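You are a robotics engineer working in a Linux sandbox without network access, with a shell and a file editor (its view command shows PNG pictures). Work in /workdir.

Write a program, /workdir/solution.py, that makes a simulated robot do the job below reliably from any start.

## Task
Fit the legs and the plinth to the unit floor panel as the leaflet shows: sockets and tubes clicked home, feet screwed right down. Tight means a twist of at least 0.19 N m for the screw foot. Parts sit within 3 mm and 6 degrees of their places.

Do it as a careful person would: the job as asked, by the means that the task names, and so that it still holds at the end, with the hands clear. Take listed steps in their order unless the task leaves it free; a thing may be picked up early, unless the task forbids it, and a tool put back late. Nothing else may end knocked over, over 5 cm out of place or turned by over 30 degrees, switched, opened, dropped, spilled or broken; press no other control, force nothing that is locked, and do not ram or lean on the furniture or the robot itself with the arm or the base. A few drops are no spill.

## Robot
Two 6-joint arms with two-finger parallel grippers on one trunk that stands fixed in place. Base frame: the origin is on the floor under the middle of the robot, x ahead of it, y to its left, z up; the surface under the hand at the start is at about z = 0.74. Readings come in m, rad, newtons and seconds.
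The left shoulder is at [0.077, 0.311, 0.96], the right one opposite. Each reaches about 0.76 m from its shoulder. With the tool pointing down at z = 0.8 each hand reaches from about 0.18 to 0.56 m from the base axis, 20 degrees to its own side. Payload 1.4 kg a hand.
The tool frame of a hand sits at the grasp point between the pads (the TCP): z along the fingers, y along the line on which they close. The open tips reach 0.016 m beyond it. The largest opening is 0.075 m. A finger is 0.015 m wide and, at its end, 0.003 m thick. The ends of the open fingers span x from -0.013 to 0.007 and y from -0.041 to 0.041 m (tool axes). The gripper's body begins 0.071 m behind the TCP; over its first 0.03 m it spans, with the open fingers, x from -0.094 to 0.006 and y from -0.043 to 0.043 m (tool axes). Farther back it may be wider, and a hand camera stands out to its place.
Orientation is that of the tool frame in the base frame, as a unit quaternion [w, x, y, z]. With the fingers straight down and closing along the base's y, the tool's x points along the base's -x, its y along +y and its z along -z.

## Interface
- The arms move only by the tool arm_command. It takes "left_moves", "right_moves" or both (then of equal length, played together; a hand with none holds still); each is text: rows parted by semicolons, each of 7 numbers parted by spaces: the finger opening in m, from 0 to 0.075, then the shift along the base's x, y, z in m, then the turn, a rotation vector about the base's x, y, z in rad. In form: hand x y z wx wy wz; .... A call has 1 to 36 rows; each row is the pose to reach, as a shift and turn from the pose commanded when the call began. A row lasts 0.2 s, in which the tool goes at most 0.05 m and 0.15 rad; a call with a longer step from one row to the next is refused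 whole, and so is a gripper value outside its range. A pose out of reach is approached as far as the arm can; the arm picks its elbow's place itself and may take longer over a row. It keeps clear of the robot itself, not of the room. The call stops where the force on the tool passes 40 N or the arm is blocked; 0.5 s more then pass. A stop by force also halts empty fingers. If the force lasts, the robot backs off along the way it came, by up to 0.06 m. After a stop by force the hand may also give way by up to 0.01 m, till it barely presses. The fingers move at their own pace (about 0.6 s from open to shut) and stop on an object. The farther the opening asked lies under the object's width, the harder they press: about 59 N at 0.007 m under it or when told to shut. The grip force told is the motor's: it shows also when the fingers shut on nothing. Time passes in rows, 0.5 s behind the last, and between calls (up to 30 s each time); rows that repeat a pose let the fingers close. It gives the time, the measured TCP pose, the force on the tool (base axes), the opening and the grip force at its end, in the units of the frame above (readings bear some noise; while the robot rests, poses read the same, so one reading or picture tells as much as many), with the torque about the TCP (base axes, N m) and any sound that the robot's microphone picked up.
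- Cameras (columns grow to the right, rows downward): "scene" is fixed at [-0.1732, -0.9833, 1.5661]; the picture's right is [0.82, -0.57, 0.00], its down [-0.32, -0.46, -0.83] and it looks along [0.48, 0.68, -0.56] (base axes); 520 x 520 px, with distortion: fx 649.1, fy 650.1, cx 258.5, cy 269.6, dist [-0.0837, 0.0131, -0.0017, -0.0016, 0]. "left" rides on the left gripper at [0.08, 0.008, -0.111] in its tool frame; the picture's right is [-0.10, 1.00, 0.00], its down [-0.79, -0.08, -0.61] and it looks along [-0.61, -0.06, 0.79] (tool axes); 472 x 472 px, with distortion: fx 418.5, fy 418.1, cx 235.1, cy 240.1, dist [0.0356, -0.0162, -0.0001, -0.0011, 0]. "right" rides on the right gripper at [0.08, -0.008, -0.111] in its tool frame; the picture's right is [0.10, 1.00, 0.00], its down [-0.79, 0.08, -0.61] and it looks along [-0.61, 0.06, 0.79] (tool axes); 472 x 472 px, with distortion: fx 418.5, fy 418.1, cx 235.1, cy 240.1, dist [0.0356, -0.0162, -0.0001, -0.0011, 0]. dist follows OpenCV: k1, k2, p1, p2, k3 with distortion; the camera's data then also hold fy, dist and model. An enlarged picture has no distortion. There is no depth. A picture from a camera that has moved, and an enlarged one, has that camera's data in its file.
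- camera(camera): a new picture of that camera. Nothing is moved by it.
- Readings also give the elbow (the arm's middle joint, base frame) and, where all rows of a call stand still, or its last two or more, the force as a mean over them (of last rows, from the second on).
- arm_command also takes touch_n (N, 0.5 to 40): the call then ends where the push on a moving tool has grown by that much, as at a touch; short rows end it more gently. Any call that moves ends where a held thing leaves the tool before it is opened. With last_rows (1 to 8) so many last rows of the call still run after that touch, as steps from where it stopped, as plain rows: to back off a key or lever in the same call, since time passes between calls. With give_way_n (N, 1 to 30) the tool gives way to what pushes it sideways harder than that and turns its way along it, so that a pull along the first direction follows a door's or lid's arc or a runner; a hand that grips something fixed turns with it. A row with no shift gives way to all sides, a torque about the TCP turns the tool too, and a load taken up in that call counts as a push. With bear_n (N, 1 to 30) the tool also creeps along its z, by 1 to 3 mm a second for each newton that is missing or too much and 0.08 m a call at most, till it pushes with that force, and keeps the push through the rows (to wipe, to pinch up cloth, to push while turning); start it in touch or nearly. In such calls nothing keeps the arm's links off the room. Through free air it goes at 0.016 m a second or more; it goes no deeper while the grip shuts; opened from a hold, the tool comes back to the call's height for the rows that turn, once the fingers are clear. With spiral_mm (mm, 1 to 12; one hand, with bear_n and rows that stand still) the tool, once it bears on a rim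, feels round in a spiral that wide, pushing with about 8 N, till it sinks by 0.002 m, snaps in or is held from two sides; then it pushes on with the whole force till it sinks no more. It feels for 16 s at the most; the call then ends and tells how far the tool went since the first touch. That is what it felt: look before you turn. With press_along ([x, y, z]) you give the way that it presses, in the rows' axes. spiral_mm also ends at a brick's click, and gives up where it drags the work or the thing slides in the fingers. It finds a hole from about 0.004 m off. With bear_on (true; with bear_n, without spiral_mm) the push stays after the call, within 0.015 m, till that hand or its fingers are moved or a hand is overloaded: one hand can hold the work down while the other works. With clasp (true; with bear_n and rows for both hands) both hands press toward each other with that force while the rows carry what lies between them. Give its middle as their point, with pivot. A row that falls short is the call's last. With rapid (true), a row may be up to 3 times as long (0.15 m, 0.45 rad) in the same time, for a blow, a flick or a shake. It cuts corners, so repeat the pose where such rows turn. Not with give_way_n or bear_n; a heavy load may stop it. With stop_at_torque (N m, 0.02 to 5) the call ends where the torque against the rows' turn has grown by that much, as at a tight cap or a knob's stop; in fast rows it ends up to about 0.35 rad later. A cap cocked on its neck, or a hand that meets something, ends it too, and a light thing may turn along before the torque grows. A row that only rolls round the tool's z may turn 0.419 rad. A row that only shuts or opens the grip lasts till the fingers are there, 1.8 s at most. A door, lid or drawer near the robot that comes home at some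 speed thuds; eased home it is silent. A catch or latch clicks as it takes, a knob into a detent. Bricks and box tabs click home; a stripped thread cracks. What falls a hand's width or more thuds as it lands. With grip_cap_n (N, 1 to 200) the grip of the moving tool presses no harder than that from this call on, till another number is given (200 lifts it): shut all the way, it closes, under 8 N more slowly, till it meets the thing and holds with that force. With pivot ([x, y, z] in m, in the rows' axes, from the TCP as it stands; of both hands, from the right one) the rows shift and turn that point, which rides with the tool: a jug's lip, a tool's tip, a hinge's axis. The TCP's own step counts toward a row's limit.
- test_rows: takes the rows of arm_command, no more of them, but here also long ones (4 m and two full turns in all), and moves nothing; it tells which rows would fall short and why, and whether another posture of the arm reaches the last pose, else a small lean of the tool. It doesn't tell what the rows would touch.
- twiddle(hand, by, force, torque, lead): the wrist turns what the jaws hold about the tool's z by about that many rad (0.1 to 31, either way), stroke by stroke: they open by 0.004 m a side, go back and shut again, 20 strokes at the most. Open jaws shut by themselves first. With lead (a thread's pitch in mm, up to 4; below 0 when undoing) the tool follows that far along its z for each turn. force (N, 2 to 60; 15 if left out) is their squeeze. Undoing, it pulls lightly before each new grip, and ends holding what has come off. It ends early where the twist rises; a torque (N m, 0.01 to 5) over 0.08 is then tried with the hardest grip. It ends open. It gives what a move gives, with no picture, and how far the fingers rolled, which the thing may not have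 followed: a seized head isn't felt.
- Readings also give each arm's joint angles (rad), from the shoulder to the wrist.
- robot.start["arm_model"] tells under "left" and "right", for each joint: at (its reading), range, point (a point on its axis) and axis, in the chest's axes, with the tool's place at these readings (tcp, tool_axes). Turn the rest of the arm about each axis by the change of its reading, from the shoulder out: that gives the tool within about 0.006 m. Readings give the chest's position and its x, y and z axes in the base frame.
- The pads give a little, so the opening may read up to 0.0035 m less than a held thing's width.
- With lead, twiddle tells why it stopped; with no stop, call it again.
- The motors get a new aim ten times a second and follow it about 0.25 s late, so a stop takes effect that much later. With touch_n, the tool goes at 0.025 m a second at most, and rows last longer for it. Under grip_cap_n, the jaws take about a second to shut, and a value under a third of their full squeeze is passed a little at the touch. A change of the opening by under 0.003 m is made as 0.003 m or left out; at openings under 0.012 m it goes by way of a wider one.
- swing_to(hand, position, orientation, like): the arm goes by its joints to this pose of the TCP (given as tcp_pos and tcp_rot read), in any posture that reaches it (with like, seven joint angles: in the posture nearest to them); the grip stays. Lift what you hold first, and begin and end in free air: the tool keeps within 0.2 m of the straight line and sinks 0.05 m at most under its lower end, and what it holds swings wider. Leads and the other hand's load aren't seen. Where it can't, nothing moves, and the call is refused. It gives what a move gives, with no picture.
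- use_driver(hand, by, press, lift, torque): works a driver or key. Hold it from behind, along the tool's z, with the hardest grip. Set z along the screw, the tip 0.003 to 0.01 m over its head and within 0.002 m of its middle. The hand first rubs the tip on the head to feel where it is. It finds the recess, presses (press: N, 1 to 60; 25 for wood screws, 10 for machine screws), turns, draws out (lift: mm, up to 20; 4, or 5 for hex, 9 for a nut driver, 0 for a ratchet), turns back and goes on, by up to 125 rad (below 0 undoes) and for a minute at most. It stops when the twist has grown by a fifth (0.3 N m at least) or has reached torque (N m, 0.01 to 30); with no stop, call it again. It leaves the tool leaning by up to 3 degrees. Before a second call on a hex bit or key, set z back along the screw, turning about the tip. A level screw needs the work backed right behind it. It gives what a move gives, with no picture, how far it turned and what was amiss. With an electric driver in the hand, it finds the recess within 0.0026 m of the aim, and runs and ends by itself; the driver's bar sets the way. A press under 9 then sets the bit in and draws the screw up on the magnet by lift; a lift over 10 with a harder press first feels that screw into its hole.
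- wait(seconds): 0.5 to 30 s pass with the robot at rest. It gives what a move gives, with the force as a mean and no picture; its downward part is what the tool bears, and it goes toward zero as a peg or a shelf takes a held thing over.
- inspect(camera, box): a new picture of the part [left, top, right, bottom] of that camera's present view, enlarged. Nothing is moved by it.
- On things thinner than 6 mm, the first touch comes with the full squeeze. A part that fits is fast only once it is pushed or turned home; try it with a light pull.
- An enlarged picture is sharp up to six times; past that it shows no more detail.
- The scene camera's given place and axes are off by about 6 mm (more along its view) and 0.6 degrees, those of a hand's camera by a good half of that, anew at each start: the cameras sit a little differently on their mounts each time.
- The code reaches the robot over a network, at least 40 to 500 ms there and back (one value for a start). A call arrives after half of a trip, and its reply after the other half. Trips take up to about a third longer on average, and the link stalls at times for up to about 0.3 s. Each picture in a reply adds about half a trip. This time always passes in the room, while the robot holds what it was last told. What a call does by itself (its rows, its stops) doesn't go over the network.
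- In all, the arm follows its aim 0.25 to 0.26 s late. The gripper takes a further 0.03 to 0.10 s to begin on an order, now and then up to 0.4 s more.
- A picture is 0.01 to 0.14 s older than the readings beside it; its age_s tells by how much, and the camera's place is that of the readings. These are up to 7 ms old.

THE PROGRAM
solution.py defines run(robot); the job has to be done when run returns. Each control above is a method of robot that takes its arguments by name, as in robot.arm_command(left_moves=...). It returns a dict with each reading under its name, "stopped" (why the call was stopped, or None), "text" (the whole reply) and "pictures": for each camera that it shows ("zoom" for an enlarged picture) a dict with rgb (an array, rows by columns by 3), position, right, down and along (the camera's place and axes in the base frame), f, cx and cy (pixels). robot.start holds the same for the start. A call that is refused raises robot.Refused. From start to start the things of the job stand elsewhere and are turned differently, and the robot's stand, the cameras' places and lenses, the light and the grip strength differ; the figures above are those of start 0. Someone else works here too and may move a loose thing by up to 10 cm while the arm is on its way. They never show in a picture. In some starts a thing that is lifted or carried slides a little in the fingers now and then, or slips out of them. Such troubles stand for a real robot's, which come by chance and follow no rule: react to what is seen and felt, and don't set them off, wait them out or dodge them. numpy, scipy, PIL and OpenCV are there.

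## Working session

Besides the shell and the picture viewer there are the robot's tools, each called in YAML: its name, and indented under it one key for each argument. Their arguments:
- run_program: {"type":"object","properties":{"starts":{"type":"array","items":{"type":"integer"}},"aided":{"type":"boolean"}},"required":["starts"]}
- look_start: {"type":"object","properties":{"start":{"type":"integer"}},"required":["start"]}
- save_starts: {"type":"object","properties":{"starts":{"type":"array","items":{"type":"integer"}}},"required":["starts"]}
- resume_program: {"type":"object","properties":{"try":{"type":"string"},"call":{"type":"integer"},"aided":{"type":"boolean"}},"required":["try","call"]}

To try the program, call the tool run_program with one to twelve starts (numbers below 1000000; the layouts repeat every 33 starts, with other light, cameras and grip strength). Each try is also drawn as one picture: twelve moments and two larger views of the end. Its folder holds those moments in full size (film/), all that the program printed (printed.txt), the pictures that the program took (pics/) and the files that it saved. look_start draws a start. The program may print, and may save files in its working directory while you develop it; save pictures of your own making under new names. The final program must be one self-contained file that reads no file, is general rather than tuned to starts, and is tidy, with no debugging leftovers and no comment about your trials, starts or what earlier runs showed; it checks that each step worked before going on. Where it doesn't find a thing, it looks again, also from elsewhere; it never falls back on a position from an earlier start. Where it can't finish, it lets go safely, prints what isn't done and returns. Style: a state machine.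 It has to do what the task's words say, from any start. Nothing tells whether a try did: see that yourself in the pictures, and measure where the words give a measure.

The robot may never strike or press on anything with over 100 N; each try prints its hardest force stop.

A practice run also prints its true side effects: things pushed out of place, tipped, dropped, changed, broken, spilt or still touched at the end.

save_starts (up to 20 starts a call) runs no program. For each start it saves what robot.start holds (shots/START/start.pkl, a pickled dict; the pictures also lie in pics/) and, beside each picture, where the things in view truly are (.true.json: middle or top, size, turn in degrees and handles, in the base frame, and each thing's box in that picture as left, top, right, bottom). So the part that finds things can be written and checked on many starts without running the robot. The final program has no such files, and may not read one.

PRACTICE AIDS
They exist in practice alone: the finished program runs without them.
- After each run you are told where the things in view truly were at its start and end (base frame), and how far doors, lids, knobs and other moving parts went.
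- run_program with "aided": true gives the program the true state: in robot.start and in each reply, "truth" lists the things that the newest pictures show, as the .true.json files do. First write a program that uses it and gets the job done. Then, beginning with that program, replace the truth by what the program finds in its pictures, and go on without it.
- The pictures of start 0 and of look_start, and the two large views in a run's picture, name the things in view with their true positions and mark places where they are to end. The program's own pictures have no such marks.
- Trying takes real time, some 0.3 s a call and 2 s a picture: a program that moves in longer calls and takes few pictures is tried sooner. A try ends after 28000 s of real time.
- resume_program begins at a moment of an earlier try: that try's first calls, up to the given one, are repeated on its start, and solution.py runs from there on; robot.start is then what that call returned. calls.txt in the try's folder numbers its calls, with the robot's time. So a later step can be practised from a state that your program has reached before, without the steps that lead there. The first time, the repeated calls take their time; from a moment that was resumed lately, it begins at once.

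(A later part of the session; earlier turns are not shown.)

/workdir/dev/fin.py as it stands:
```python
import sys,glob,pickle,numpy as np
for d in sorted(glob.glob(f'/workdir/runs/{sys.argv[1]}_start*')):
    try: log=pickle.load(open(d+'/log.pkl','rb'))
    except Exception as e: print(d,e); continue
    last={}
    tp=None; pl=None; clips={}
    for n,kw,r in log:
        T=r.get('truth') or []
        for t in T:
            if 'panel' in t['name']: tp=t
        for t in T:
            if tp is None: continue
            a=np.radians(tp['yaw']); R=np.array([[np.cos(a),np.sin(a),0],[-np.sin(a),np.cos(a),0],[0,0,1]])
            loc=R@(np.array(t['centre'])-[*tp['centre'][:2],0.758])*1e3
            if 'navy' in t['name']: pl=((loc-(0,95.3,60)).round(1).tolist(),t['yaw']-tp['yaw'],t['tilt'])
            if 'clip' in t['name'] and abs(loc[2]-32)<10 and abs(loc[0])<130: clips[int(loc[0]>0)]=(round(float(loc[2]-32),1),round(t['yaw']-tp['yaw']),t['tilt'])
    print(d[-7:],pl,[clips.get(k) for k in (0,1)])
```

run_program:
  starts: [223,224,225,226,227,228,262,230,231,232,234,246]
  aided: true

```text
start 223: the program ran to its end; ended at 2950 s after 1343 calls; force stops 0; side effects: none; picture: runs/065_start223/film.png
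truly, at the start (base frame, m): unit floor panel middle [0.445, -0.1, 0.749], turned -90.0 degrees; plinth clip middle [0.326, 0.371, 0.748], turned -165.0 degrees; plinth clip middle [0.423, -0.518, 0.748], turned 79.0 degrees; short navy plinth middle [0.634, -0.15, 0.805], turned -73.0 degrees; leg socket middle [0.438, 0.322, 0.758], turned 125.0 degrees; leg tube middle [0.271, 0.138, 0.756], turned -164.0 degrees; leg socket middle [0.431, -0.321, 0.768], turned -90.0 degrees; leg tube middle [0.28, -0.28, 0.756], turned 28.0 degrees; screw foot middle [0.356, -0.297, 0.76], turned 86.0 degrees; leg socket middle [0.352, 0.105, 0.758], turned -41.0 degrees; leg tube middle [0.299, 0.218, 0.756], turned -128.0 degrees; screw foot middle [0.659, 0.116, 0.76], turned -142.0 degrees; leg socket middle [0.431, -0.409, 0.768], turned -90.0 degrees; leg tube middle [0.335, -0.391, 0.756], turned -54.0 degrees; screw foot middle [0.679, -0.454, 0.76], turned -116.0 degrees; leg parts holder middle [0.475, 0.165, 0.751], turned -90.0 degrees
truly, at the end (base frame, m): unit floor panel middle [0.441, -0.099, 0.749], turned -90.0 degrees; plinth clip middle [0.501, -0.204, 0.79], turned -91.0 degrees; short navy plinth middle [0.536, -0.1, 0.818], turned -89.0 degrees; leg socket middle [0.366, -0.204, 0.764], turned 58.0 degrees; leg tube middle [0.488, -0.204, 0.813], turned 118.0 degrees; screw foot middle [0.366, 0.006, 0.867], turned -118.0 degrees; leg tube middle [0.366, -0.204, 0.813], turned 156.0 degrees; screw foot middle [0.488, 0.006, 0.867], turned -180.0 degrees; leg socket middle [0.366, 0.006, 0.764], turned -52.0 degrees; leg tube middle [0.488, 0.006, 0.813], turned 149.0 degrees; screw foot middle [0.366, -0.204, 0.867], turned -138.0 degrees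; leg socket middle [0.488, -0.204, 0.764], turned -61.0 degrees; leg tube middle [0.366, 0.006, 0.813], turned 146.0 degrees; screw foot middle [0.488, -0.204, 0.867], turned -71.0 degrees; leg parts holder middle [0.475, -0.365, 0.751], turned -90.0 degrees; leg parts holder middle [0.475, 0.165, 0.751], turned -90.0 degrees
insert: the clip did not go in
insert: the clip did not go in
take: the foot was missed
choose: no foot is in sight
legs and plinth are fitted

start 224: the program ran to its end; ended at 2258 s after 1064 calls; force stops 0; side effects: none; picture: runs/065_start224/film.png
truly, at the start (base frame, m): unit floor panel middle [0.434, 0.057, 0.749], turned -90.0 degrees; plinth clip middle [0.356, 0.528, 0.748], turned -29.0 degrees; plinth clip middle [0.324, -0.435, 0.748], turned -43.0 degrees; short navy plinth middle [0.63, 0.159, 0.805], turned -107.0 degrees; leg socket middle [0.392, 0.357, 0.768], turned -89.0 degrees; leg tube middle [0.277, 0.25, 0.756], turned 175.0 degrees; screw foot middle [0.565, 0.37, 0.76], turned 95.0 degrees; leg socket middle [0.367, -0.204, 0.759], turned 168.0 degrees; leg tube middle [0.302, -0.149, 0.756], turned 50.0 degrees; screw foot middle [0.635, -0.26, 0.76], turned 151.0 degrees; leg socket middle [0.393, 0.269, 0.768], turned -89.0 degrees; leg tube middle [0.311, 0.327, 0.756], turned 74.0 degrees; screw foot middle [0.507, 0.5, 0.76], turned 160.0 degrees; leg socket middle [0.454, -0.4, 0.758], turned 58.0 degrees; leg tube middle [0.319, -0.287, 0.756], turned 175.0 degrees; screw foot middle [0.622, -0.136, 0.76], turned 66.0 degrees
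truly, at the end (base frame, m): unit floor panel middle [0.418, 0.048, 0.749], turned -94.0 degrees; plinth clip middle [0.485, 0.148, 0.79], turned -94.0 degrees; plinth clip middle [0.469, -0.062, 0.79], turned -95.0 degrees; short navy plinth middle [0.512, 0.041, 0.818], turned -94.0 degrees; leg socket middle [0.351, 0.158, 0.764], turned -130.0 degrees; leg tube middle [0.457, -0.061, 0.813], turned 131.0 degrees; leg socket middle [0.335, -0.051, 0.764], turned -134.0 degrees; leg tube middle [0.335, -0.051, 0.813], turned 121.0 degrees; screw foot middle [0.457, -0.061, 0.867], turned 176.0 degrees; leg socket middle [0.473, 0.149, 0.764], turned -103.0 degrees; leg tube middle [0.351, 0.158, 0.813], turned -90.0 degrees; screw foot middle [0.473, 0.149, 0.867], turned 125.0 degrees; leg socket middle [0.457, -0.061, 0.764], turned 101.0 degrees; leg tube middle [0.473, 0.149, 0.813], turned -135.0 degrees; screw foot middle [0.335, -0.051, 0.867], turned 91.0 degrees; leg parts holder middle [0.436, 0.314, 0.751], turned -90.0 degrees
take: the socket was missed
set_down: a part slipped out of the right hand
take_plinth: a part slipped out of the left hand
take_plinth: the plinth is not where it was
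legs and plinth are fitted

start 225: the program ran to its end; ended at 1662 s after 856 calls; force stops 0; side effects: leg tube1 on the floor; picture: runs/065_start225/film.png
truly, at the start (base frame, m): unit floor panel middle [0.455, 0.058, 0.749], turned -2.0 degrees; plinth clip middle [0.37, 0.442, 0.748], turned -126.0 degrees; plinth clip middle [0.376, -0.392, 0.748], turned -59.0 degrees; short navy plinth middle [0.66, 0.064, 0.805], turned -90.0 degrees; leg socket middle [0.483, 0.447, 0.758], turned 95.0 degrees; leg tube middle [0.361, 0.263, 0.756], turned 1.0 degrees; screw foot middle [0.726, 0.294, 0.76], turned 51.0 degrees; leg socket middle [0.51, -0.147, 0.768], turned -99.0 degrees; leg tube middle [0.354, -0.161, 0.756], turned 79.0 degrees; screw foot middle [0.609, -0.356, 0.76], turned 89.0 degrees; leg socket middle [0.474, 0.244, 0.768], turned -85.0 degrees; leg tube middle [0.377, 0.346, 0.79], turned -57.0 degrees; screw foot middle [0.696, 0.431, 0.76], turned -175.0 degrees; leg socket middle [0.496, -0.234, 0.768], turned -99.0 degrees; leg tube middle [0.402, -0.245, 0.756], turned 98.0 degrees; screw foot middle [0.516, -0.384, 0.76], turned -178.0 degrees
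truly, at the end (base frame, m): unit floor panel middle [0.455, 0.058, 0.749], turned -2.0 degrees; plinth clip middle [0.37, 0.442, 0.748], turned -126.0 degrees; plinth clip middle [0.376, -0.392, 0.748], turned -59.0 degrees; short navy plinth middle [0.66, 0.064, 0.805], turned -90.0 degrees; leg socket middle [0.562, 0.101, 0.764], turned 50.0 degrees; leg tube middle [0.347, -0.012, 0.813], turned 82.0 degrees; screw foot middle [0.726, 0.294, 0.76], turned 51.0 degrees; leg socket middle [0.557, -0.021, 0.764], turned -90.0 degrees; leg tube middle [0.278, -0.258, 0.016], turned -163.0 degrees; screw foot middle [0.609, -0.356, 0.76], turned 89.0 degrees; leg socket middle [0.352, 0.109, 0.764], turned -105.0 degrees; leg tube middle [0.352, 0.109, 0.813], turned -99.0 degrees; screw foot middle [0.696, 0.431, 0.76], turned -175.0 degrees; leg tube middle [0.562, 0.101, 0.813], turned 81.0 degrees; screw foot middle [0.516, -0.384, 0.76], turned -178.0 degrees; leg parts holder middle [0.514, 0.291, 0.751], turned -85.0 degrees
take: a part slipped out of the left hand
set_down: a part slipped out of the right hand
take: the tube is not where it was
take: the tube is not where it was
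choose: no tube is in sight
choose: no tube is in sight
choose: no tube is in sight
choose: no tube is in sight
choose: no tube is in sight
choose: no tube is in sight
choose: no tube is in sight
choose: no tube is in sight
choose: no tube is in sight
not done: tube 4, clip 1, clip 2, foot 1, foot 2, foot 3, foot 4, plinth 1

start 226: the program ran to its end; ended at 1947 s after 882 calls; force stops 0; side effects: none; picture: runs/065_start226/film.png
truly, at the start (base frame, m): unit floor panel middle [0.424, -0.107, 0.749], turned -96.0 degrees; plinth clip middle [0.381, -0.541, 0.748], turned 73.0 degrees; short navy plinth middle [0.628, -0.083, 0.805], turned -102.0 degrees; leg socket middle [0.411, 0.264, 0.759], turned -30.0 degrees; leg tube middle [0.276, 0.127, 0.756], turned 68.0 degrees; screw foot middle [0.558, 0.32, 0.76], turned -129.0 degrees; leg socket middle [0.431, -0.321, 0.768], turned -90.0 degrees; leg tube middle [0.298, -0.373, 0.756], turned -71.0 degrees; screw foot middle [0.634, -0.342, 0.76], turned 39.0 degrees; leg socket middle [0.431, 0.121, 0.768], turned -90.0 degrees; leg tube middle [0.341, 0.167, 0.756], turned -83.0 degrees; screw foot middle [0.613, 0.14, 0.76], turned 15.0 degrees; leg socket middle [0.367, -0.405, 0.759], turned 169.0 degrees; leg tube middle [0.269, -0.425, 0.756], turned 95.0 degrees; screw foot middle [0.525, -0.498, 0.76], turned 174.0 degrees; leg parts holder middle [0.475, 0.165, 0.751], turned -90.0 degrees
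truly, at the end (base frame, m): unit floor panel middle [0.424, -0.107, 0.749], turned -96.0 degrees; plinth clip middle [0.472, -0.218, 0.79], turned -98.0 degrees; short navy plinth middle [0.518, -0.118, 0.818], turned -96.0 degrees; leg socket middle [0.339, -0.204, 0.764], turned -172.0 degrees; leg tube middle [0.339, -0.204, 0.813], turned 124.0 degrees; screw foot middle [0.361, 0.005, 0.867], turned -174.0 degrees; screw foot middle [0.46, -0.216, 0.867], turned 48.0 degrees; leg socket middle [0.361, 0.005, 0.764], turned -116.0 degrees; leg tube middle [0.46, -0.216, 0.813], turned 114.0 degrees; screw foot middle [0.339, -0.204, 0.867], turned 13.0 degrees; leg socket middle [0.46, -0.216, 0.764], turned -161.0 degrees; screw foot middle [0.482, -0.008, 0.867], turned -128.0 degrees; leg parts holder middle [0.475, -0.365, 0.751], turned -90.0 degrees; leg parts holder middle [0.475, 0.165, 0.751], turned -90.0 degrees
take: the tube is not where it was
legs and plinth are fitted

start 227: the program ran to its end; ended at 2187 s after 1003 calls; force stops 0; side effects: none; picture: runs/065_start227/film.png
truly, at the start (base frame, m): unit floor panel middle [0.49, -0.05, 0.749], turned -97.0 degrees; plinth clip middle [0.496, 0.391, 0.748], turned 140.0 degrees; plinth clip middle [0.396, -0.443, 0.748], turned 73.0 degrees; short navy plinth middle [0.681, -0.009, 0.805], turned -96.0 degrees; leg socket middle [0.481, 0.259, 0.768], turned -90.0 degrees; leg tube middle [0.337, 0.204, 0.756], turned 87.0 degrees; screw foot middle [0.745, 0.297, 0.76], turned 88.0 degrees; leg socket middle [0.481, -0.271, 0.768], turned -90.0 degrees; leg tube middle [0.346, -0.284, 0.756], turned 85.0 degrees; screw foot middle [0.568, -0.437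, 0.76], turned -110.0 degrees; leg socket middle [0.481, 0.171, 0.768], turned -90.0 degrees; leg tube middle [0.388, 0.183, 0.79], turned -92.0 degrees; screw foot middle [0.381, 0.329, 0.76], turned -4.0 degrees; leg socket middle [0.481, -0.359, 0.768], turned -90.0 degrees; leg tube middle [0.414, -0.279, 0.756], turned -89.0 degrees; screw foot middle [0.753, -0.215, 0.76], turned 155.0 degrees
truly, at the end (base frame, m): unit floor panel middle [0.487, -0.048, 0.749], turned -103.0 degrees; plinth clip middle [0.522, -0.163, 0.79], turned -103.0 degrees; plinth clip middle [0.568, 0.041, 0.79], turned -103.0 degrees; short navy plinth middle [0.58, -0.069, 0.818], turned -103.0 degrees; leg socket middle [0.437, 0.071, 0.764], turned -128.0 degrees; leg tube middle [0.437, 0.071, 0.813], turned 137.0 degrees; screw foot middle [0.437, 0.071, 0.867], turned 66.0 degrees; leg socket middle [0.391, -0.134, 0.764], turned -73.0 degrees; leg tube middle [0.51, -0.16, 0.813], turned -171.0 degrees; screw foot middle [0.51, -0.16, 0.867], turned -59.0 degrees; leg socket middle [0.556, 0.045, 0.764], turned -103.0 degrees; leg tube middle [0.556, 0.045, 0.813], turned 75.0 degrees; screw foot middle [0.556, 0.045, 0.867], turned -34.0 degrees; leg socket middle [0.51, -0.16, 0.764], turned -67.0 degrees; leg tube middle [0.391, -0.134, 0.813], turned 166.0 degrees; screw foot middle [0.391, -0.134, 0.867], turned -152.0 degrees
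legs and plinth are fitted

start 228: the program ran to its end; ended at 1839 s after 887 calls; force stops 0; side effects: none; picture: runs/065_start228/film.png
truly, at the start (base frame, m): unit floor panel middle [0.397, -0.162, 0.749], turned -93.0 degrees; plinth clip middle [0.307, 0.204, 0.748], turned 1.0 degrees; plinth clip middle [0.39, -0.589, 0.748], turned -169.0 degrees; short navy plinth middle [0.573, -0.119, 0.805], turned -83.0 degrees; leg socket middle [0.413, 0.291, 0.758], turned 51.0 degrees; leg tube middle [0.275, 0.05, 0.756], turned -16.0 degrees; screw foot middle [0.537, 0.202, 0.76], turned 109.0 degrees; leg socket middle [0.381, -0.371, 0.768], turned -90.0 degrees; leg tube middle [0.28, -0.382, 0.79], turned -96.0 degrees; screw foot middle [0.604, -0.348, 0.76], turned -124.0 degrees; leg socket middle [0.381, 0.071, 0.768], turned -90.0 degrees; leg tube middle [0.222, 0.198, 0.756], turned 115.0 degrees; screw foot middle [0.598, 0.103, 0.76], turned 47.0 degrees; leg socket middle [0.381, -0.459, 0.768], turned -90.0 degrees; leg tube middle [0.268, -0.503, 0.756], turned -61.0 degrees; screw foot middle [0.534, -0.512, 0.76], turned 78.0 degrees
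truly, at the end (base frame, m): unit floor panel middle [0.399, -0.166, 0.749], turned -95.0 degrees; plinth clip middle [0.45, -0.275, 0.79], turned -93.0 degrees; plinth clip middle [0.467, -0.066, 0.79], turned -93.0 degrees; short navy plinth middle [0.494, -0.172, 0.818], turned -94.0 degrees; leg socket middle [0.333, -0.055, 0.764], turned -3.0 degrees; leg tube middle [0.316, -0.264, 0.813], turned 112.0 degrees; screw foot middle [0.316, -0.264, 0.867], turned 102.0 degrees; leg socket middle [0.455, -0.065, 0.764], turned -49.0 degrees; leg tube middle [0.455, -0.065, 0.813], turned -46.0 degrees; screw foot middle [0.437, -0.275, 0.867], turned -121.0 degrees; leg socket middle [0.316, -0.264, 0.764], turned -135.0 degrees; leg tube middle [0.437, -0.275, 0.813], turned 111.0 degrees; screw foot middle [0.333, -0.055, 0.867], turned 14.0 degrees; leg socket middle [0.437, -0.275, 0.764], turned -59.0 degrees; leg tube middle [0.333, -0.055, 0.813], turned 119.0 degrees; screw foot middle [0.455, -0.065, 0.867], turned 135.0 degrees
legs and plinth are fitted

start 262: the program ran to its end; ended at 2997 s after 1426 calls; force stops 0; side effects: none; picture: runs/065_start262/film.png
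truly, at the start (base frame, m): unit floor panel middle [0.549, -0.106, 0.749], turned -90.0 degrees; plinth clip middle [0.389, 0.01, 0.748], turned 164.0 degrees; plinth clip middle [0.408, -0.586, 0.748], turned -81.0 degrees; short navy plinth middle [0.738, -0.044, 0.805], turned -84.0 degrees; leg socket middle [0.555, 0.328, 0.758], turned 135.0 degrees; leg tube middle [0.376, 0.139, 0.756], turned 84.0 degrees; screw foot middle [0.422, 0.331, 0.76], turned 54.0 degrees; leg socket middle [0.524, -0.313, 0.768], turned -97.0 degrees; leg tube middle [0.379, -0.302, 0.756], turned -14.0 degrees; screw foot middle [0.75, -0.411, 0.76], turned -62.0 degrees; leg socket middle [0.484, 0.101, 0.759], turned -59.0 degrees; leg tube middle [0.395, 0.199, 0.79], turned -76.0 degrees; screw foot middle [0.698, 0.209, 0.76], turned -162.0 degrees; leg socket middle [0.513, -0.4, 0.768], turned -97.0 degrees; leg tube middle [0.389, -0.436, 0.756], turned -82.0 degrees; screw foot middle [0.372, -0.198, 0.76], turned 154.0 degrees
truly, at the end (base frame, m): unit floor panel middle [0.525, -0.117, 0.749], turned -102.0 degrees; plinth clip middle [0.561, -0.231, 0.79], turned -100.0 degrees; plinth clip middle [0.603, -0.026, 0.79], turned -101.0 degrees; short navy plinth middle [0.735, -0.092, 0.805], turned -64.0 degrees; leg socket middle [0.472, 0.001, 0.764], turned 88.0 degrees; leg tube middle [0.549, -0.229, 0.813], turned -170.0 degrees; screw foot middle [0.549, -0.229, 0.867], turned -8.0 degrees; leg socket middle [0.549, -0.229, 0.764], turned -101.0 degrees; leg tube middle [0.43, -0.205, 0.813], turned -96.0 degrees; screw foot middle [0.472, 0.001, 0.867], turned -35.0 degrees; leg socket middle [0.43, -0.205, 0.764], turned -51.0 degrees; leg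 tube middle [0.592, -0.024, 0.813], turned -120.0 degrees; screw foot middle [0.43, -0.205, 0.867], turned -171.0 degrees; leg socket middle [0.592, -0.024, 0.764], turned -58.0 degrees; leg tube middle [0.472, 0.001, 0.813], turned 131.0 degrees; screw foot middle [0.592, -0.024, 0.867], turned 151.0 degrees
insert: the foot did not go home
take_plinth: a hand slid off the plinth
take_plinth: the plinth cannot be brought to its seat
take_plinth: the plinth cannot be brought to its seat
take_plinth: the plinth cannot be brought to its seat
take_plinth: the plinth cannot be brought to its seat
take_plinth: the plinth cannot be brought to its seat
take_plinth: the plinth cannot be brought to its seat
take_plinth: the plinth cannot be brought to its seat
take_plinth: the plinth cannot be brought to its seat
not done: plinth 1

start 230: the program ran to its end; ended at 2466 s after 1042 calls; force stops 0; side effects: none; picture: runs/065_start230/film.png
truly, at the start (base frame, m): unit floor panel middle [0.475, 0.053, 0.749], turned -86.0 degrees; plinth clip middle [0.359, 0.439, 0.748], turned 156.0 degrees; plinth clip middle [0.397, -0.326, 0.748], turned -108.0 degrees; short navy plinth middle [0.696, -0.012, 0.805], turned -98.0 degrees; leg socket middle [0.481, 0.359, 0.768], turned -90.0 degrees; leg tube middle [0.378, 0.283, 0.756], turned -180.0 degrees; screw foot middle [0.44, 0.46, 0.76], turned -96.0 degrees; leg socket middle [0.51, -0.164, 0.768], turned -93.0 degrees; leg tube middle [0.342, -0.172, 0.756], turned 154.0 degrees; screw foot middle [0.653, -0.199, 0.76], turned 135.0 degrees; leg socket middle [0.481, 0.271, 0.768], turned -90.0 degrees; leg tube middle [0.318, 0.312, 0.756], turned -48.0 degrees; screw foot middle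 [0.75, 0.258, 0.76], turned -26.0 degrees; leg socket middle [0.563, -0.38, 0.758], turned -152.0 degrees; leg tube middle [0.423, -0.239, 0.79], turned -79.0 degrees; screw foot middle [0.433, -0.462, 0.76], turned -155.0 degrees
truly, at the end (base frame, m): unit floor panel middle [0.479, 0.056, 0.749], turned -88.0 degrees; plinth clip middle [0.542, -0.047, 0.79], turned -88.0 degrees; short navy plinth middle [0.574, 0.059, 0.818], turned -88.0 degrees; leg socket middle [0.4, 0.158, 0.764], turned -126.0 degrees; leg tube middle [0.4, 0.158, 0.813], turned -149.0 degrees; screw foot middle [0.522, 0.162, 0.867], turned -136.0 degrees; leg socket middle [0.53, -0.047, 0.764], turned -83.0 degrees; leg tube middle [0.53, -0.047, 0.813], turned -42.0 degrees; leg socket middle [0.522, 0.162, 0.764], turned -106.0 degrees; leg tube middle [0.408, -0.052, 0.813], turned 143.0 degrees; screw foot middle [0.408, -0.052, 0.867], turned -50.0 degrees; leg socket middle [0.408, -0.052, 0.764], turned -108.0 degrees; leg tube middle [0.522, 0.162, 0.813], turned -24.0 degrees; screw foot middle [0.53, -0.047, 0.867], turned -106.0 degrees; leg parts holder middle [0.525, 0.315, 0.751], turned -90.0 degrees; leg parts holder middle [0.552, -0.21, 0.751], turned -93.0 degrees
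take: a part slipped out of the right hand
take: the foot was missed
legs and plinth are fitted

start 231: the program ran to its end; ended at 1941 s after 933 calls; force stops 0; side effects: none; picture: runs/065_start231/film.png
truly, at the start (base frame, m): unit floor panel middle [0.501, -0.015, 0.749], turned -88.0 degrees; plinth clip middle [0.542, 0.445, 0.748], turned -51.0 degrees; plinth clip middle [0.399, -0.47, 0.748], turned 49.0 degrees; short navy plinth middle [0.702, -0.009, 0.805], turned -85.0 degrees; leg socket middle [0.483, 0.308, 0.768], turned -93.0 degrees; leg tube middle [0.37, 0.21, 0.756], turned 180.0 degrees; screw foot middle [0.657, 0.243, 0.76], turned 87.0 degrees; leg socket middle [0.472, -0.235, 0.768], turned -90.0 degrees; leg tube middle [0.346, -0.135, 0.756], turned -103.0 degrees; screw foot middle [0.539, -0.442, 0.76], turned -22.0 degrees; leg socket middle [0.479, 0.22, 0.768], turned -93.0 degrees; leg tube middle [0.369, 0.306, 0.756], turned -60.0 degrees; screw foot middle [0.35, 0.388, 0.76], turned -84.0 degrees; leg socket middle [0.472, -0.323, 0.768], turned -90.0 degrees; leg tube middle [0.352, -0.299, 0.756], turned -131.0 degrees; screw foot middle [0.651, -0.26, 0.76], turned -146.0 degrees
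truly, at the end (base frame, m): unit floor panel middle [0.502, -0.015, 0.749], turned -88.0 degrees; plinth clip middle [0.556, 0.092, 0.79], turned -90.0 degrees; plinth clip middle [0.566, -0.118, 0.79], turned -90.0 degrees; short navy plinth middle [0.597, -0.012, 0.818], turned -87.0 degrees; leg socket middle [0.544, 0.092, 0.764], turned -116.0 degrees; leg tube middle [0.553, -0.118, 0.813], turned 23.0 degrees; screw foot middle [0.431, -0.123, 0.867], turned 49.0 degrees; leg socket middle [0.553, -0.118, 0.764], turned -80.0 degrees; leg tube middle [0.422, 0.087, 0.813], turned -139.0 degrees; screw foot middle [0.553, -0.118, 0.867], turned 17.0 degrees; leg socket middle [0.422, 0.087, 0.764], turned -111.0 degrees; leg tube middle [0.431, -0.123, 0.813], turned -119.0 degrees; screw foot middle [0.544, 0.092, 0.867], turned -131.0 degrees; leg tube middle [0.544, 0.092, 0.813], turned -152.0 degrees; screw foot middle [0.422, 0.087, 0.867], turned -99.0 degrees; leg parts holder middle [0.516, -0.279, 0.751], turned -89.0 degrees
take: the tube is not where it was
legs and plinth are fitted

start 232: the program ran to its end; ended at 1983 s after 1027 calls; force stops 0; side effects: none; picture: runs/065_start232/film.png
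truly, at the start (base frame, m): unit floor panel middle [0.5, -0.102, 0.749], turned -92.0 degrees; plinth clip middle [0.323, 0.295, 0.748], turned -148.0 degrees; plinth clip middle [0.468, -0.519, 0.748], turned -114.0 degrees; short navy plinth middle [0.678, -0.009, 0.805], turned -81.0 degrees; leg socket middle [0.495, 0.205, 0.768], turned -96.0 degrees; leg tube middle [0.358, 0.157, 0.756], turned 26.0 degrees; screw foot middle [0.583, 0.196, 0.766], turned -96.0 degrees; leg socket middle [0.553, -0.324, 0.768], turned -94.0 degrees; leg tube middle [0.384, -0.298, 0.79], turned -116.0 degrees; screw foot middle [0.307, -0.277, 0.76], turned -160.0 degrees; leg socket middle [0.486, 0.117, 0.768], turned -96.0 degrees; leg tube middle [0.449, 0.32, 0.756], turned -166.0 degrees; screw foot middle [0.573, 0.325, 0.76], turned -117.0 degrees; leg socket middle [0.546, -0.412, 0.768], turned -94.0 degrees; leg tube middle [0.428, -0.403, 0.756], turned 95.0 degrees; screw foot middle [0.626, -0.515, 0.76], turned -125.0 degrees
truly, at the end (base frame, m): unit floor panel middle [0.499, -0.102, 0.749], turned -92.0 degrees; plinth clip middle [0.556, -0.209, 0.79], turned -94.0 degrees; plinth clip middle [0.56, 0.001, 0.79], turned -93.0 degrees; short navy plinth middle [0.594, -0.106, 0.818], turned -91.0 degrees; leg socket middle [0.549, 0.002, 0.764], turned -116.0 degrees; leg tube middle [0.427, 0.005, 0.813], turned -57.0 degrees; screw foot middle [0.427, 0.005, 0.867], turned -118.0 degrees; leg socket middle [0.542, -0.208, 0.764], turned -81.0 degrees; leg tube middle [0.549, 0.002, 0.813], turned -83.0 degrees; screw foot middle [0.543, -0.208, 0.867], turned 174.0 degrees; leg socket middle [0.427, 0.005, 0.764], turned -111.0 degrees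; leg tube middle [0.42, -0.205, 0.813], turned 164.0 degrees; screw foot middle [0.548, 0.002, 0.867], turned -138.0 degrees; leg socket middle [0.42, -0.205, 0.764], turned -70.0 degrees; leg tube middle [0.542, -0.208, 0.813], turned -171.0 degrees; screw foot middle [0.42, -0.205, 0.867], turned -86.0 degrees
legs and plinth are fitted

start 234: the program ran to its end; ended at 2288 s after 1086 calls; force stops 0; side effects: none; picture: runs/065_start234/film.png
truly, at the start (base frame, m): unit floor panel middle [0.424, -0.099, 0.749], turned -93.0 degrees; plinth clip middle [0.325, 0.371, 0.748], turned -79.0 degrees; plinth clip middle [0.357, -0.484, 0.748], turned 1.0 degrees; short navy plinth middle [0.652, -0.041, 0.805], turned -69.0 degrees; leg socket middle [0.431, 0.209, 0.768], turned -90.0 degrees; leg tube middle [0.319, 0.116, 0.756], turned 125.0 degrees; screw foot middle [0.55, 0.286, 0.76], turned -179.0 degrees; leg socket middle [0.431, -0.321, 0.768], turned -90.0 degrees; leg tube middle [0.308, -0.317, 0.756], turned 141.0 degrees; screw foot middle [0.615, -0.498, 0.76], turned 36.0 degrees; leg socket middle [0.431, 0.121, 0.768], turned -90.0 degrees; leg tube middle [0.318, 0.227, 0.756], turned 140.0 degrees; screw foot middle [0.413, 0.325, 0.76], turned 82.0 degrees; leg socket middle [0.454, -0.488, 0.758], turned 88.0 degrees; leg tube middle [0.324, -0.371, 0.756], turned 147.0 degrees; screw foot middle [0.673, -0.356, 0.76], turned -62.0 degrees
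truly, at the end (base frame, m): unit floor panel middle [0.424, -0.099, 0.749], turned -92.0 degrees; plinth clip middle [0.487, 0.004, 0.79], turned -91.0 degrees; plinth clip middle [0.48, -0.206, 0.79], turned -92.0 degrees; short navy plinth middle [0.519, -0.102, 0.818], turned -92.0 degrees; leg socket middle [0.475, 0.004, 0.764], turned -110.0 degrees; leg tube middle [0.467, -0.206, 0.813], turned -89.0 degrees; screw foot middle [0.353, 0.009, 0.867], turned -131.0 degrees; leg socket middle [0.467, -0.206, 0.764], turned -75.0 degrees; leg tube middle [0.345, -0.201, 0.813], turned 167.0 degrees; screw foot middle [0.467, -0.206, 0.867], turned 70.0 degrees; leg socket middle [0.353, 0.009, 0.764], turned -116.0 degrees; leg tube middle [0.475, 0.004, 0.813], turned 7.0 degrees; screw foot middle [0.475, 0.004, 0.867], turned 46.0 degrees; leg socket middle [0.345, -0.201, 0.764], turned 122.0 degrees; leg tube middle [0.353, 0.009, 0.813], turned -143.0 degrees; screw foot middle [0.345, -0.201, 0.867], turned -13.0 degrees
take: a part slipped out of the right hand
take: the tube is not where it was
take: the tube is not where it was
take: the tube is not where it was
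take: the tube is not where it was
take: the foot is not where it was
legs and plinth are fitted

start 246: the program ran to its end; ended at 2591 s after 1112 calls; force stops 0; side effects: none; picture: runs/065_start246/film.png
truly, at the start (base frame, m): unit floor panel middle [0.495, -0.1, 0.749], turned -90.0 degrees; plinth clip middle [0.47, -0.524, 0.748], turned 94.0 degrees; short navy plinth middle [0.758, -0.09, 0.8], turned -86.0 degrees; leg socket middle [0.502, 0.291, 0.758], turned 89.0 degrees; leg tube middle [0.352, 0.111, 0.756], turned 38.0 degrees; screw foot middle [0.605, 0.321, 0.76], turned -165.0 degrees; leg socket middle [0.48, -0.321, 0.768], turned -90.0 degrees; leg tube middle [0.323, -0.166, 0.756], turned 83.0 degrees; screw foot middle [0.386, -0.442, 0.76], turned -84.0 degrees; leg socket middle [0.427, 0.11, 0.759], turned 4.0 degrees; leg tube middle [0.41, 0.251, 0.756], turned 71.0 degrees; screw foot middle [0.675, 0.151, 0.76], turned 148.0 degrees; leg socket middle [0.48, -0.409, 0.768], turned -90.0 degrees; leg tube middle [0.34, -0.333, 0.756], turned 120.0 degrees; screw foot middle [0.681, -0.418, 0.76], turned 61.0 degrees; leg parts holder middle [0.525, 0.165, 0.751], turned -90.0 degrees
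truly, at the end (base frame, m): unit floor panel middle [0.494, -0.1, 0.749], turned -89.0 degrees; plinth clip middle [0.552, 0.006, 0.79], turned -90.0 degrees; plinth clip middle [0.556, -0.203, 0.79], turned -88.0 degrees; short navy plinth middle [0.589, -0.097, 0.818], turned -88.0 degrees; leg socket middle [0.54, 0.006, 0.764], turned 59.0 degrees; leg tube middle [0.54, 0.006, 0.813], turned 151.0 degrees; screw foot middle [0.54, 0.006, 0.867], turned 166.0 degrees; leg socket middle [0.543, -0.204, 0.764], turned -85.0 degrees; leg tube middle [0.418, 0.004, 0.813], turned 150.0 degrees; screw foot middle [0.543, -0.204, 0.867], turned -50.0 degrees; leg socket middle [0.421, -0.206, 0.764], turned 18.0 degrees; leg tube middle [0.543, -0.204, 0.813], turned 121.0 degrees; screw foot middle [0.421, -0.206, 0.867], turned 148.0 degrees; leg socket middle [0.418, 0.004, 0.764], turned -40.0 degrees; leg tube middle [0.421, -0.206, 0.813], turned -166.0 degrees; screw foot middle [0.418, 0.004, 0.867], turned 120.0 degrees
legs and plinth are fitted
```

```bash
cd /workdir && python3 dev/fin.py 065 && ls runs/065* | head -30 && wc -l src/*
```

```text
tart223 ([1.0, -0.3, -0.0], 1.0, 0) [(0.0, 1, 0), (0.0, -1, 0)]
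tart224 ([0.4, -1.0, -0.0], 0.0, 0) [(0.0, 0, 0), (0.0, -1, 0)]
tart225 ([204.7, -82.1, -13.0], -88.0, 0) [None, None]
tart226 ([1.1, -0.7, -0.0], 0.0, 0) [(0.0, -1, 0), (0.0, -2, 0)]
tart227 ([-0.5, 0.0, -0.0], 0.0, 0) [(0.0, 0, 0), (0.0, 0, 0)]
tart228 ([-2.3, -0.1, -0.0], 1.0, 0) [(0.0, 2, 0), (0.0, 2, 0)]
tart230 ([0.3, -0.3, -0.0], 0.0, 0) [(0.0, 0, 0), (0.0, 0, 0)]
tart231 ([0.3, -0.3, -0.0], 1.0, 0) [(0.0, -2, 0), (0.0, -2, 0)]
tart232 ([0.7, -0.2, -0.0], 1.0, 0) [(0.0, -1, 0), (0.0, -2, 0)]
tart234 ([-0.3, -0.3, -0.0], 0.0, 0) [(0.0, 1, 0), (0.0, 0, 0)]
tart246 ([-1.3, -0.3, -0.0], 1.0, 0) [(0.0, -1, 0), (0.0, 1, 0)]
tart262 ([-68.1, 104.9, -13.0], 38.0, 0) [(0.0, 1, 0), (0.0, 2, 0)]
runs/065_start223:
calls.txt
ck_0075_survey.pkl
ck_0116_choose.pkl
ck_0142_choose.pkl
ck_0165_choose.pkl
ck_0190_choose.pkl
ck_0206_choose.pkl
ck_0231_choose.pkl
ck_0247_choose.pkl
ck_0272_choose.pkl
ck_0290_choose.pkl
ck_0316_choose.pkl
ck_0333_choose.pkl
ck_0357_choose.pkl
ck_0359_choose.pkl
ck_0374_choose.pkl
ck_0389_choose.pkl
ck_0391_choose.pkl
ck_0409_choose.pkl
ck_0425_choose.pkl
ck_0441_choose.pkl
ck_0466_choose.pkl
ck_0554_recover.pkl
ck_0642_recover.pkl
ck_0730_choose.pkl
ck_0752_choose.pkl
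ck_0760_recover.pkl
ck_0764_survey.pkl
ck_0789_choose.pkl
    22 src/00_head.py
    93 src/10_geometry.py
   209 src/20_arm.py
    87 src/30_things.py
   290 src/40_vision.py
   198 src/45_finding.py
   141 src/50_planner.py
   205 src/55_grips.py
   201 src/60_rig.py
    90 src/65_calibration.py
   175 src/70_handling.py
   189 src/72_fitting.py
    92 src/75_screwing.py
   582 src/80_plinth.py
   240 src/90_job.py
  2814 total
```

```bash
cd /workdir && cat dev/tr.sh dev/s.sh dev/build.sh; ls runs | tail -15
```

```text
#!/bin/bash
# tr.sh [run folder prefix] [grep pattern]: print traces
cd /workdir/runs; p=${1:-$(ls | tail -1 | cut -c1-3)}
for d in ${p}*; do echo "== $d"; grep -E "${2:-.}" $d/trace.txt | cut -c1-${W:-170}; done
#!/bin/bash
# s.sh run_start from to [grep -v pattern]
awk -v a=$2 -v b=$3 '{n=substr($1,2)+0} n>=a&&n<=b' /workdir/runs/$1/trace.txt | grep -Ev "${4:-XXXX}" | cut -c1-${W:-125}
#!/bin/bash
# usage: build.sh final | build.sh [experiment.py ...]   (env CK=checkpoint, STOP=python expr)
cd /workdir
if [ "$1" = final ]; then python3 - <<'P'
import glob
t='\n\n'.join(open(f).read() for f in sorted(glob.glob('src/*.py')))
open('solution.py','w').write(''.join(l for l in t.splitlines(True) if not l.rstrip().endswith('# dev')))
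P
else (for f in src/*.py; do cat $f; echo; done; cat dev/harness.py; echo "CK='$CK'; STOP='''${STOP:-False}'''; KEEP=${KEEP:-True}"; for f in "$@"; do cat dev/$f; done) > solution.py; fi
python3 -m py_compile solution.py
064_start64
064_start81
064_start97
065_start223
065_start224
065_start225
065_start226
065_start227
065_start228
065_start230
065_start231
065_start232
065_start234
065_start246
065_start262
```

```bash
cd /workdir && grep -n -E "slipped|not where|Setback|fail" runs/065_start225/trace.txt | cut -c1-200 | head -20; grep -c . runs/065_start225/trace.txt
```

```text
16:[123 222s] SETBACK take a part slipped out of the left hand 
115:[286 514s] SETBACK set_down a part slipped out of the right hand 
131:[335 614s] SETBACK take the tube is not where it was 
138:[374 698s] SETBACK take the tube is not where it was 
222
```

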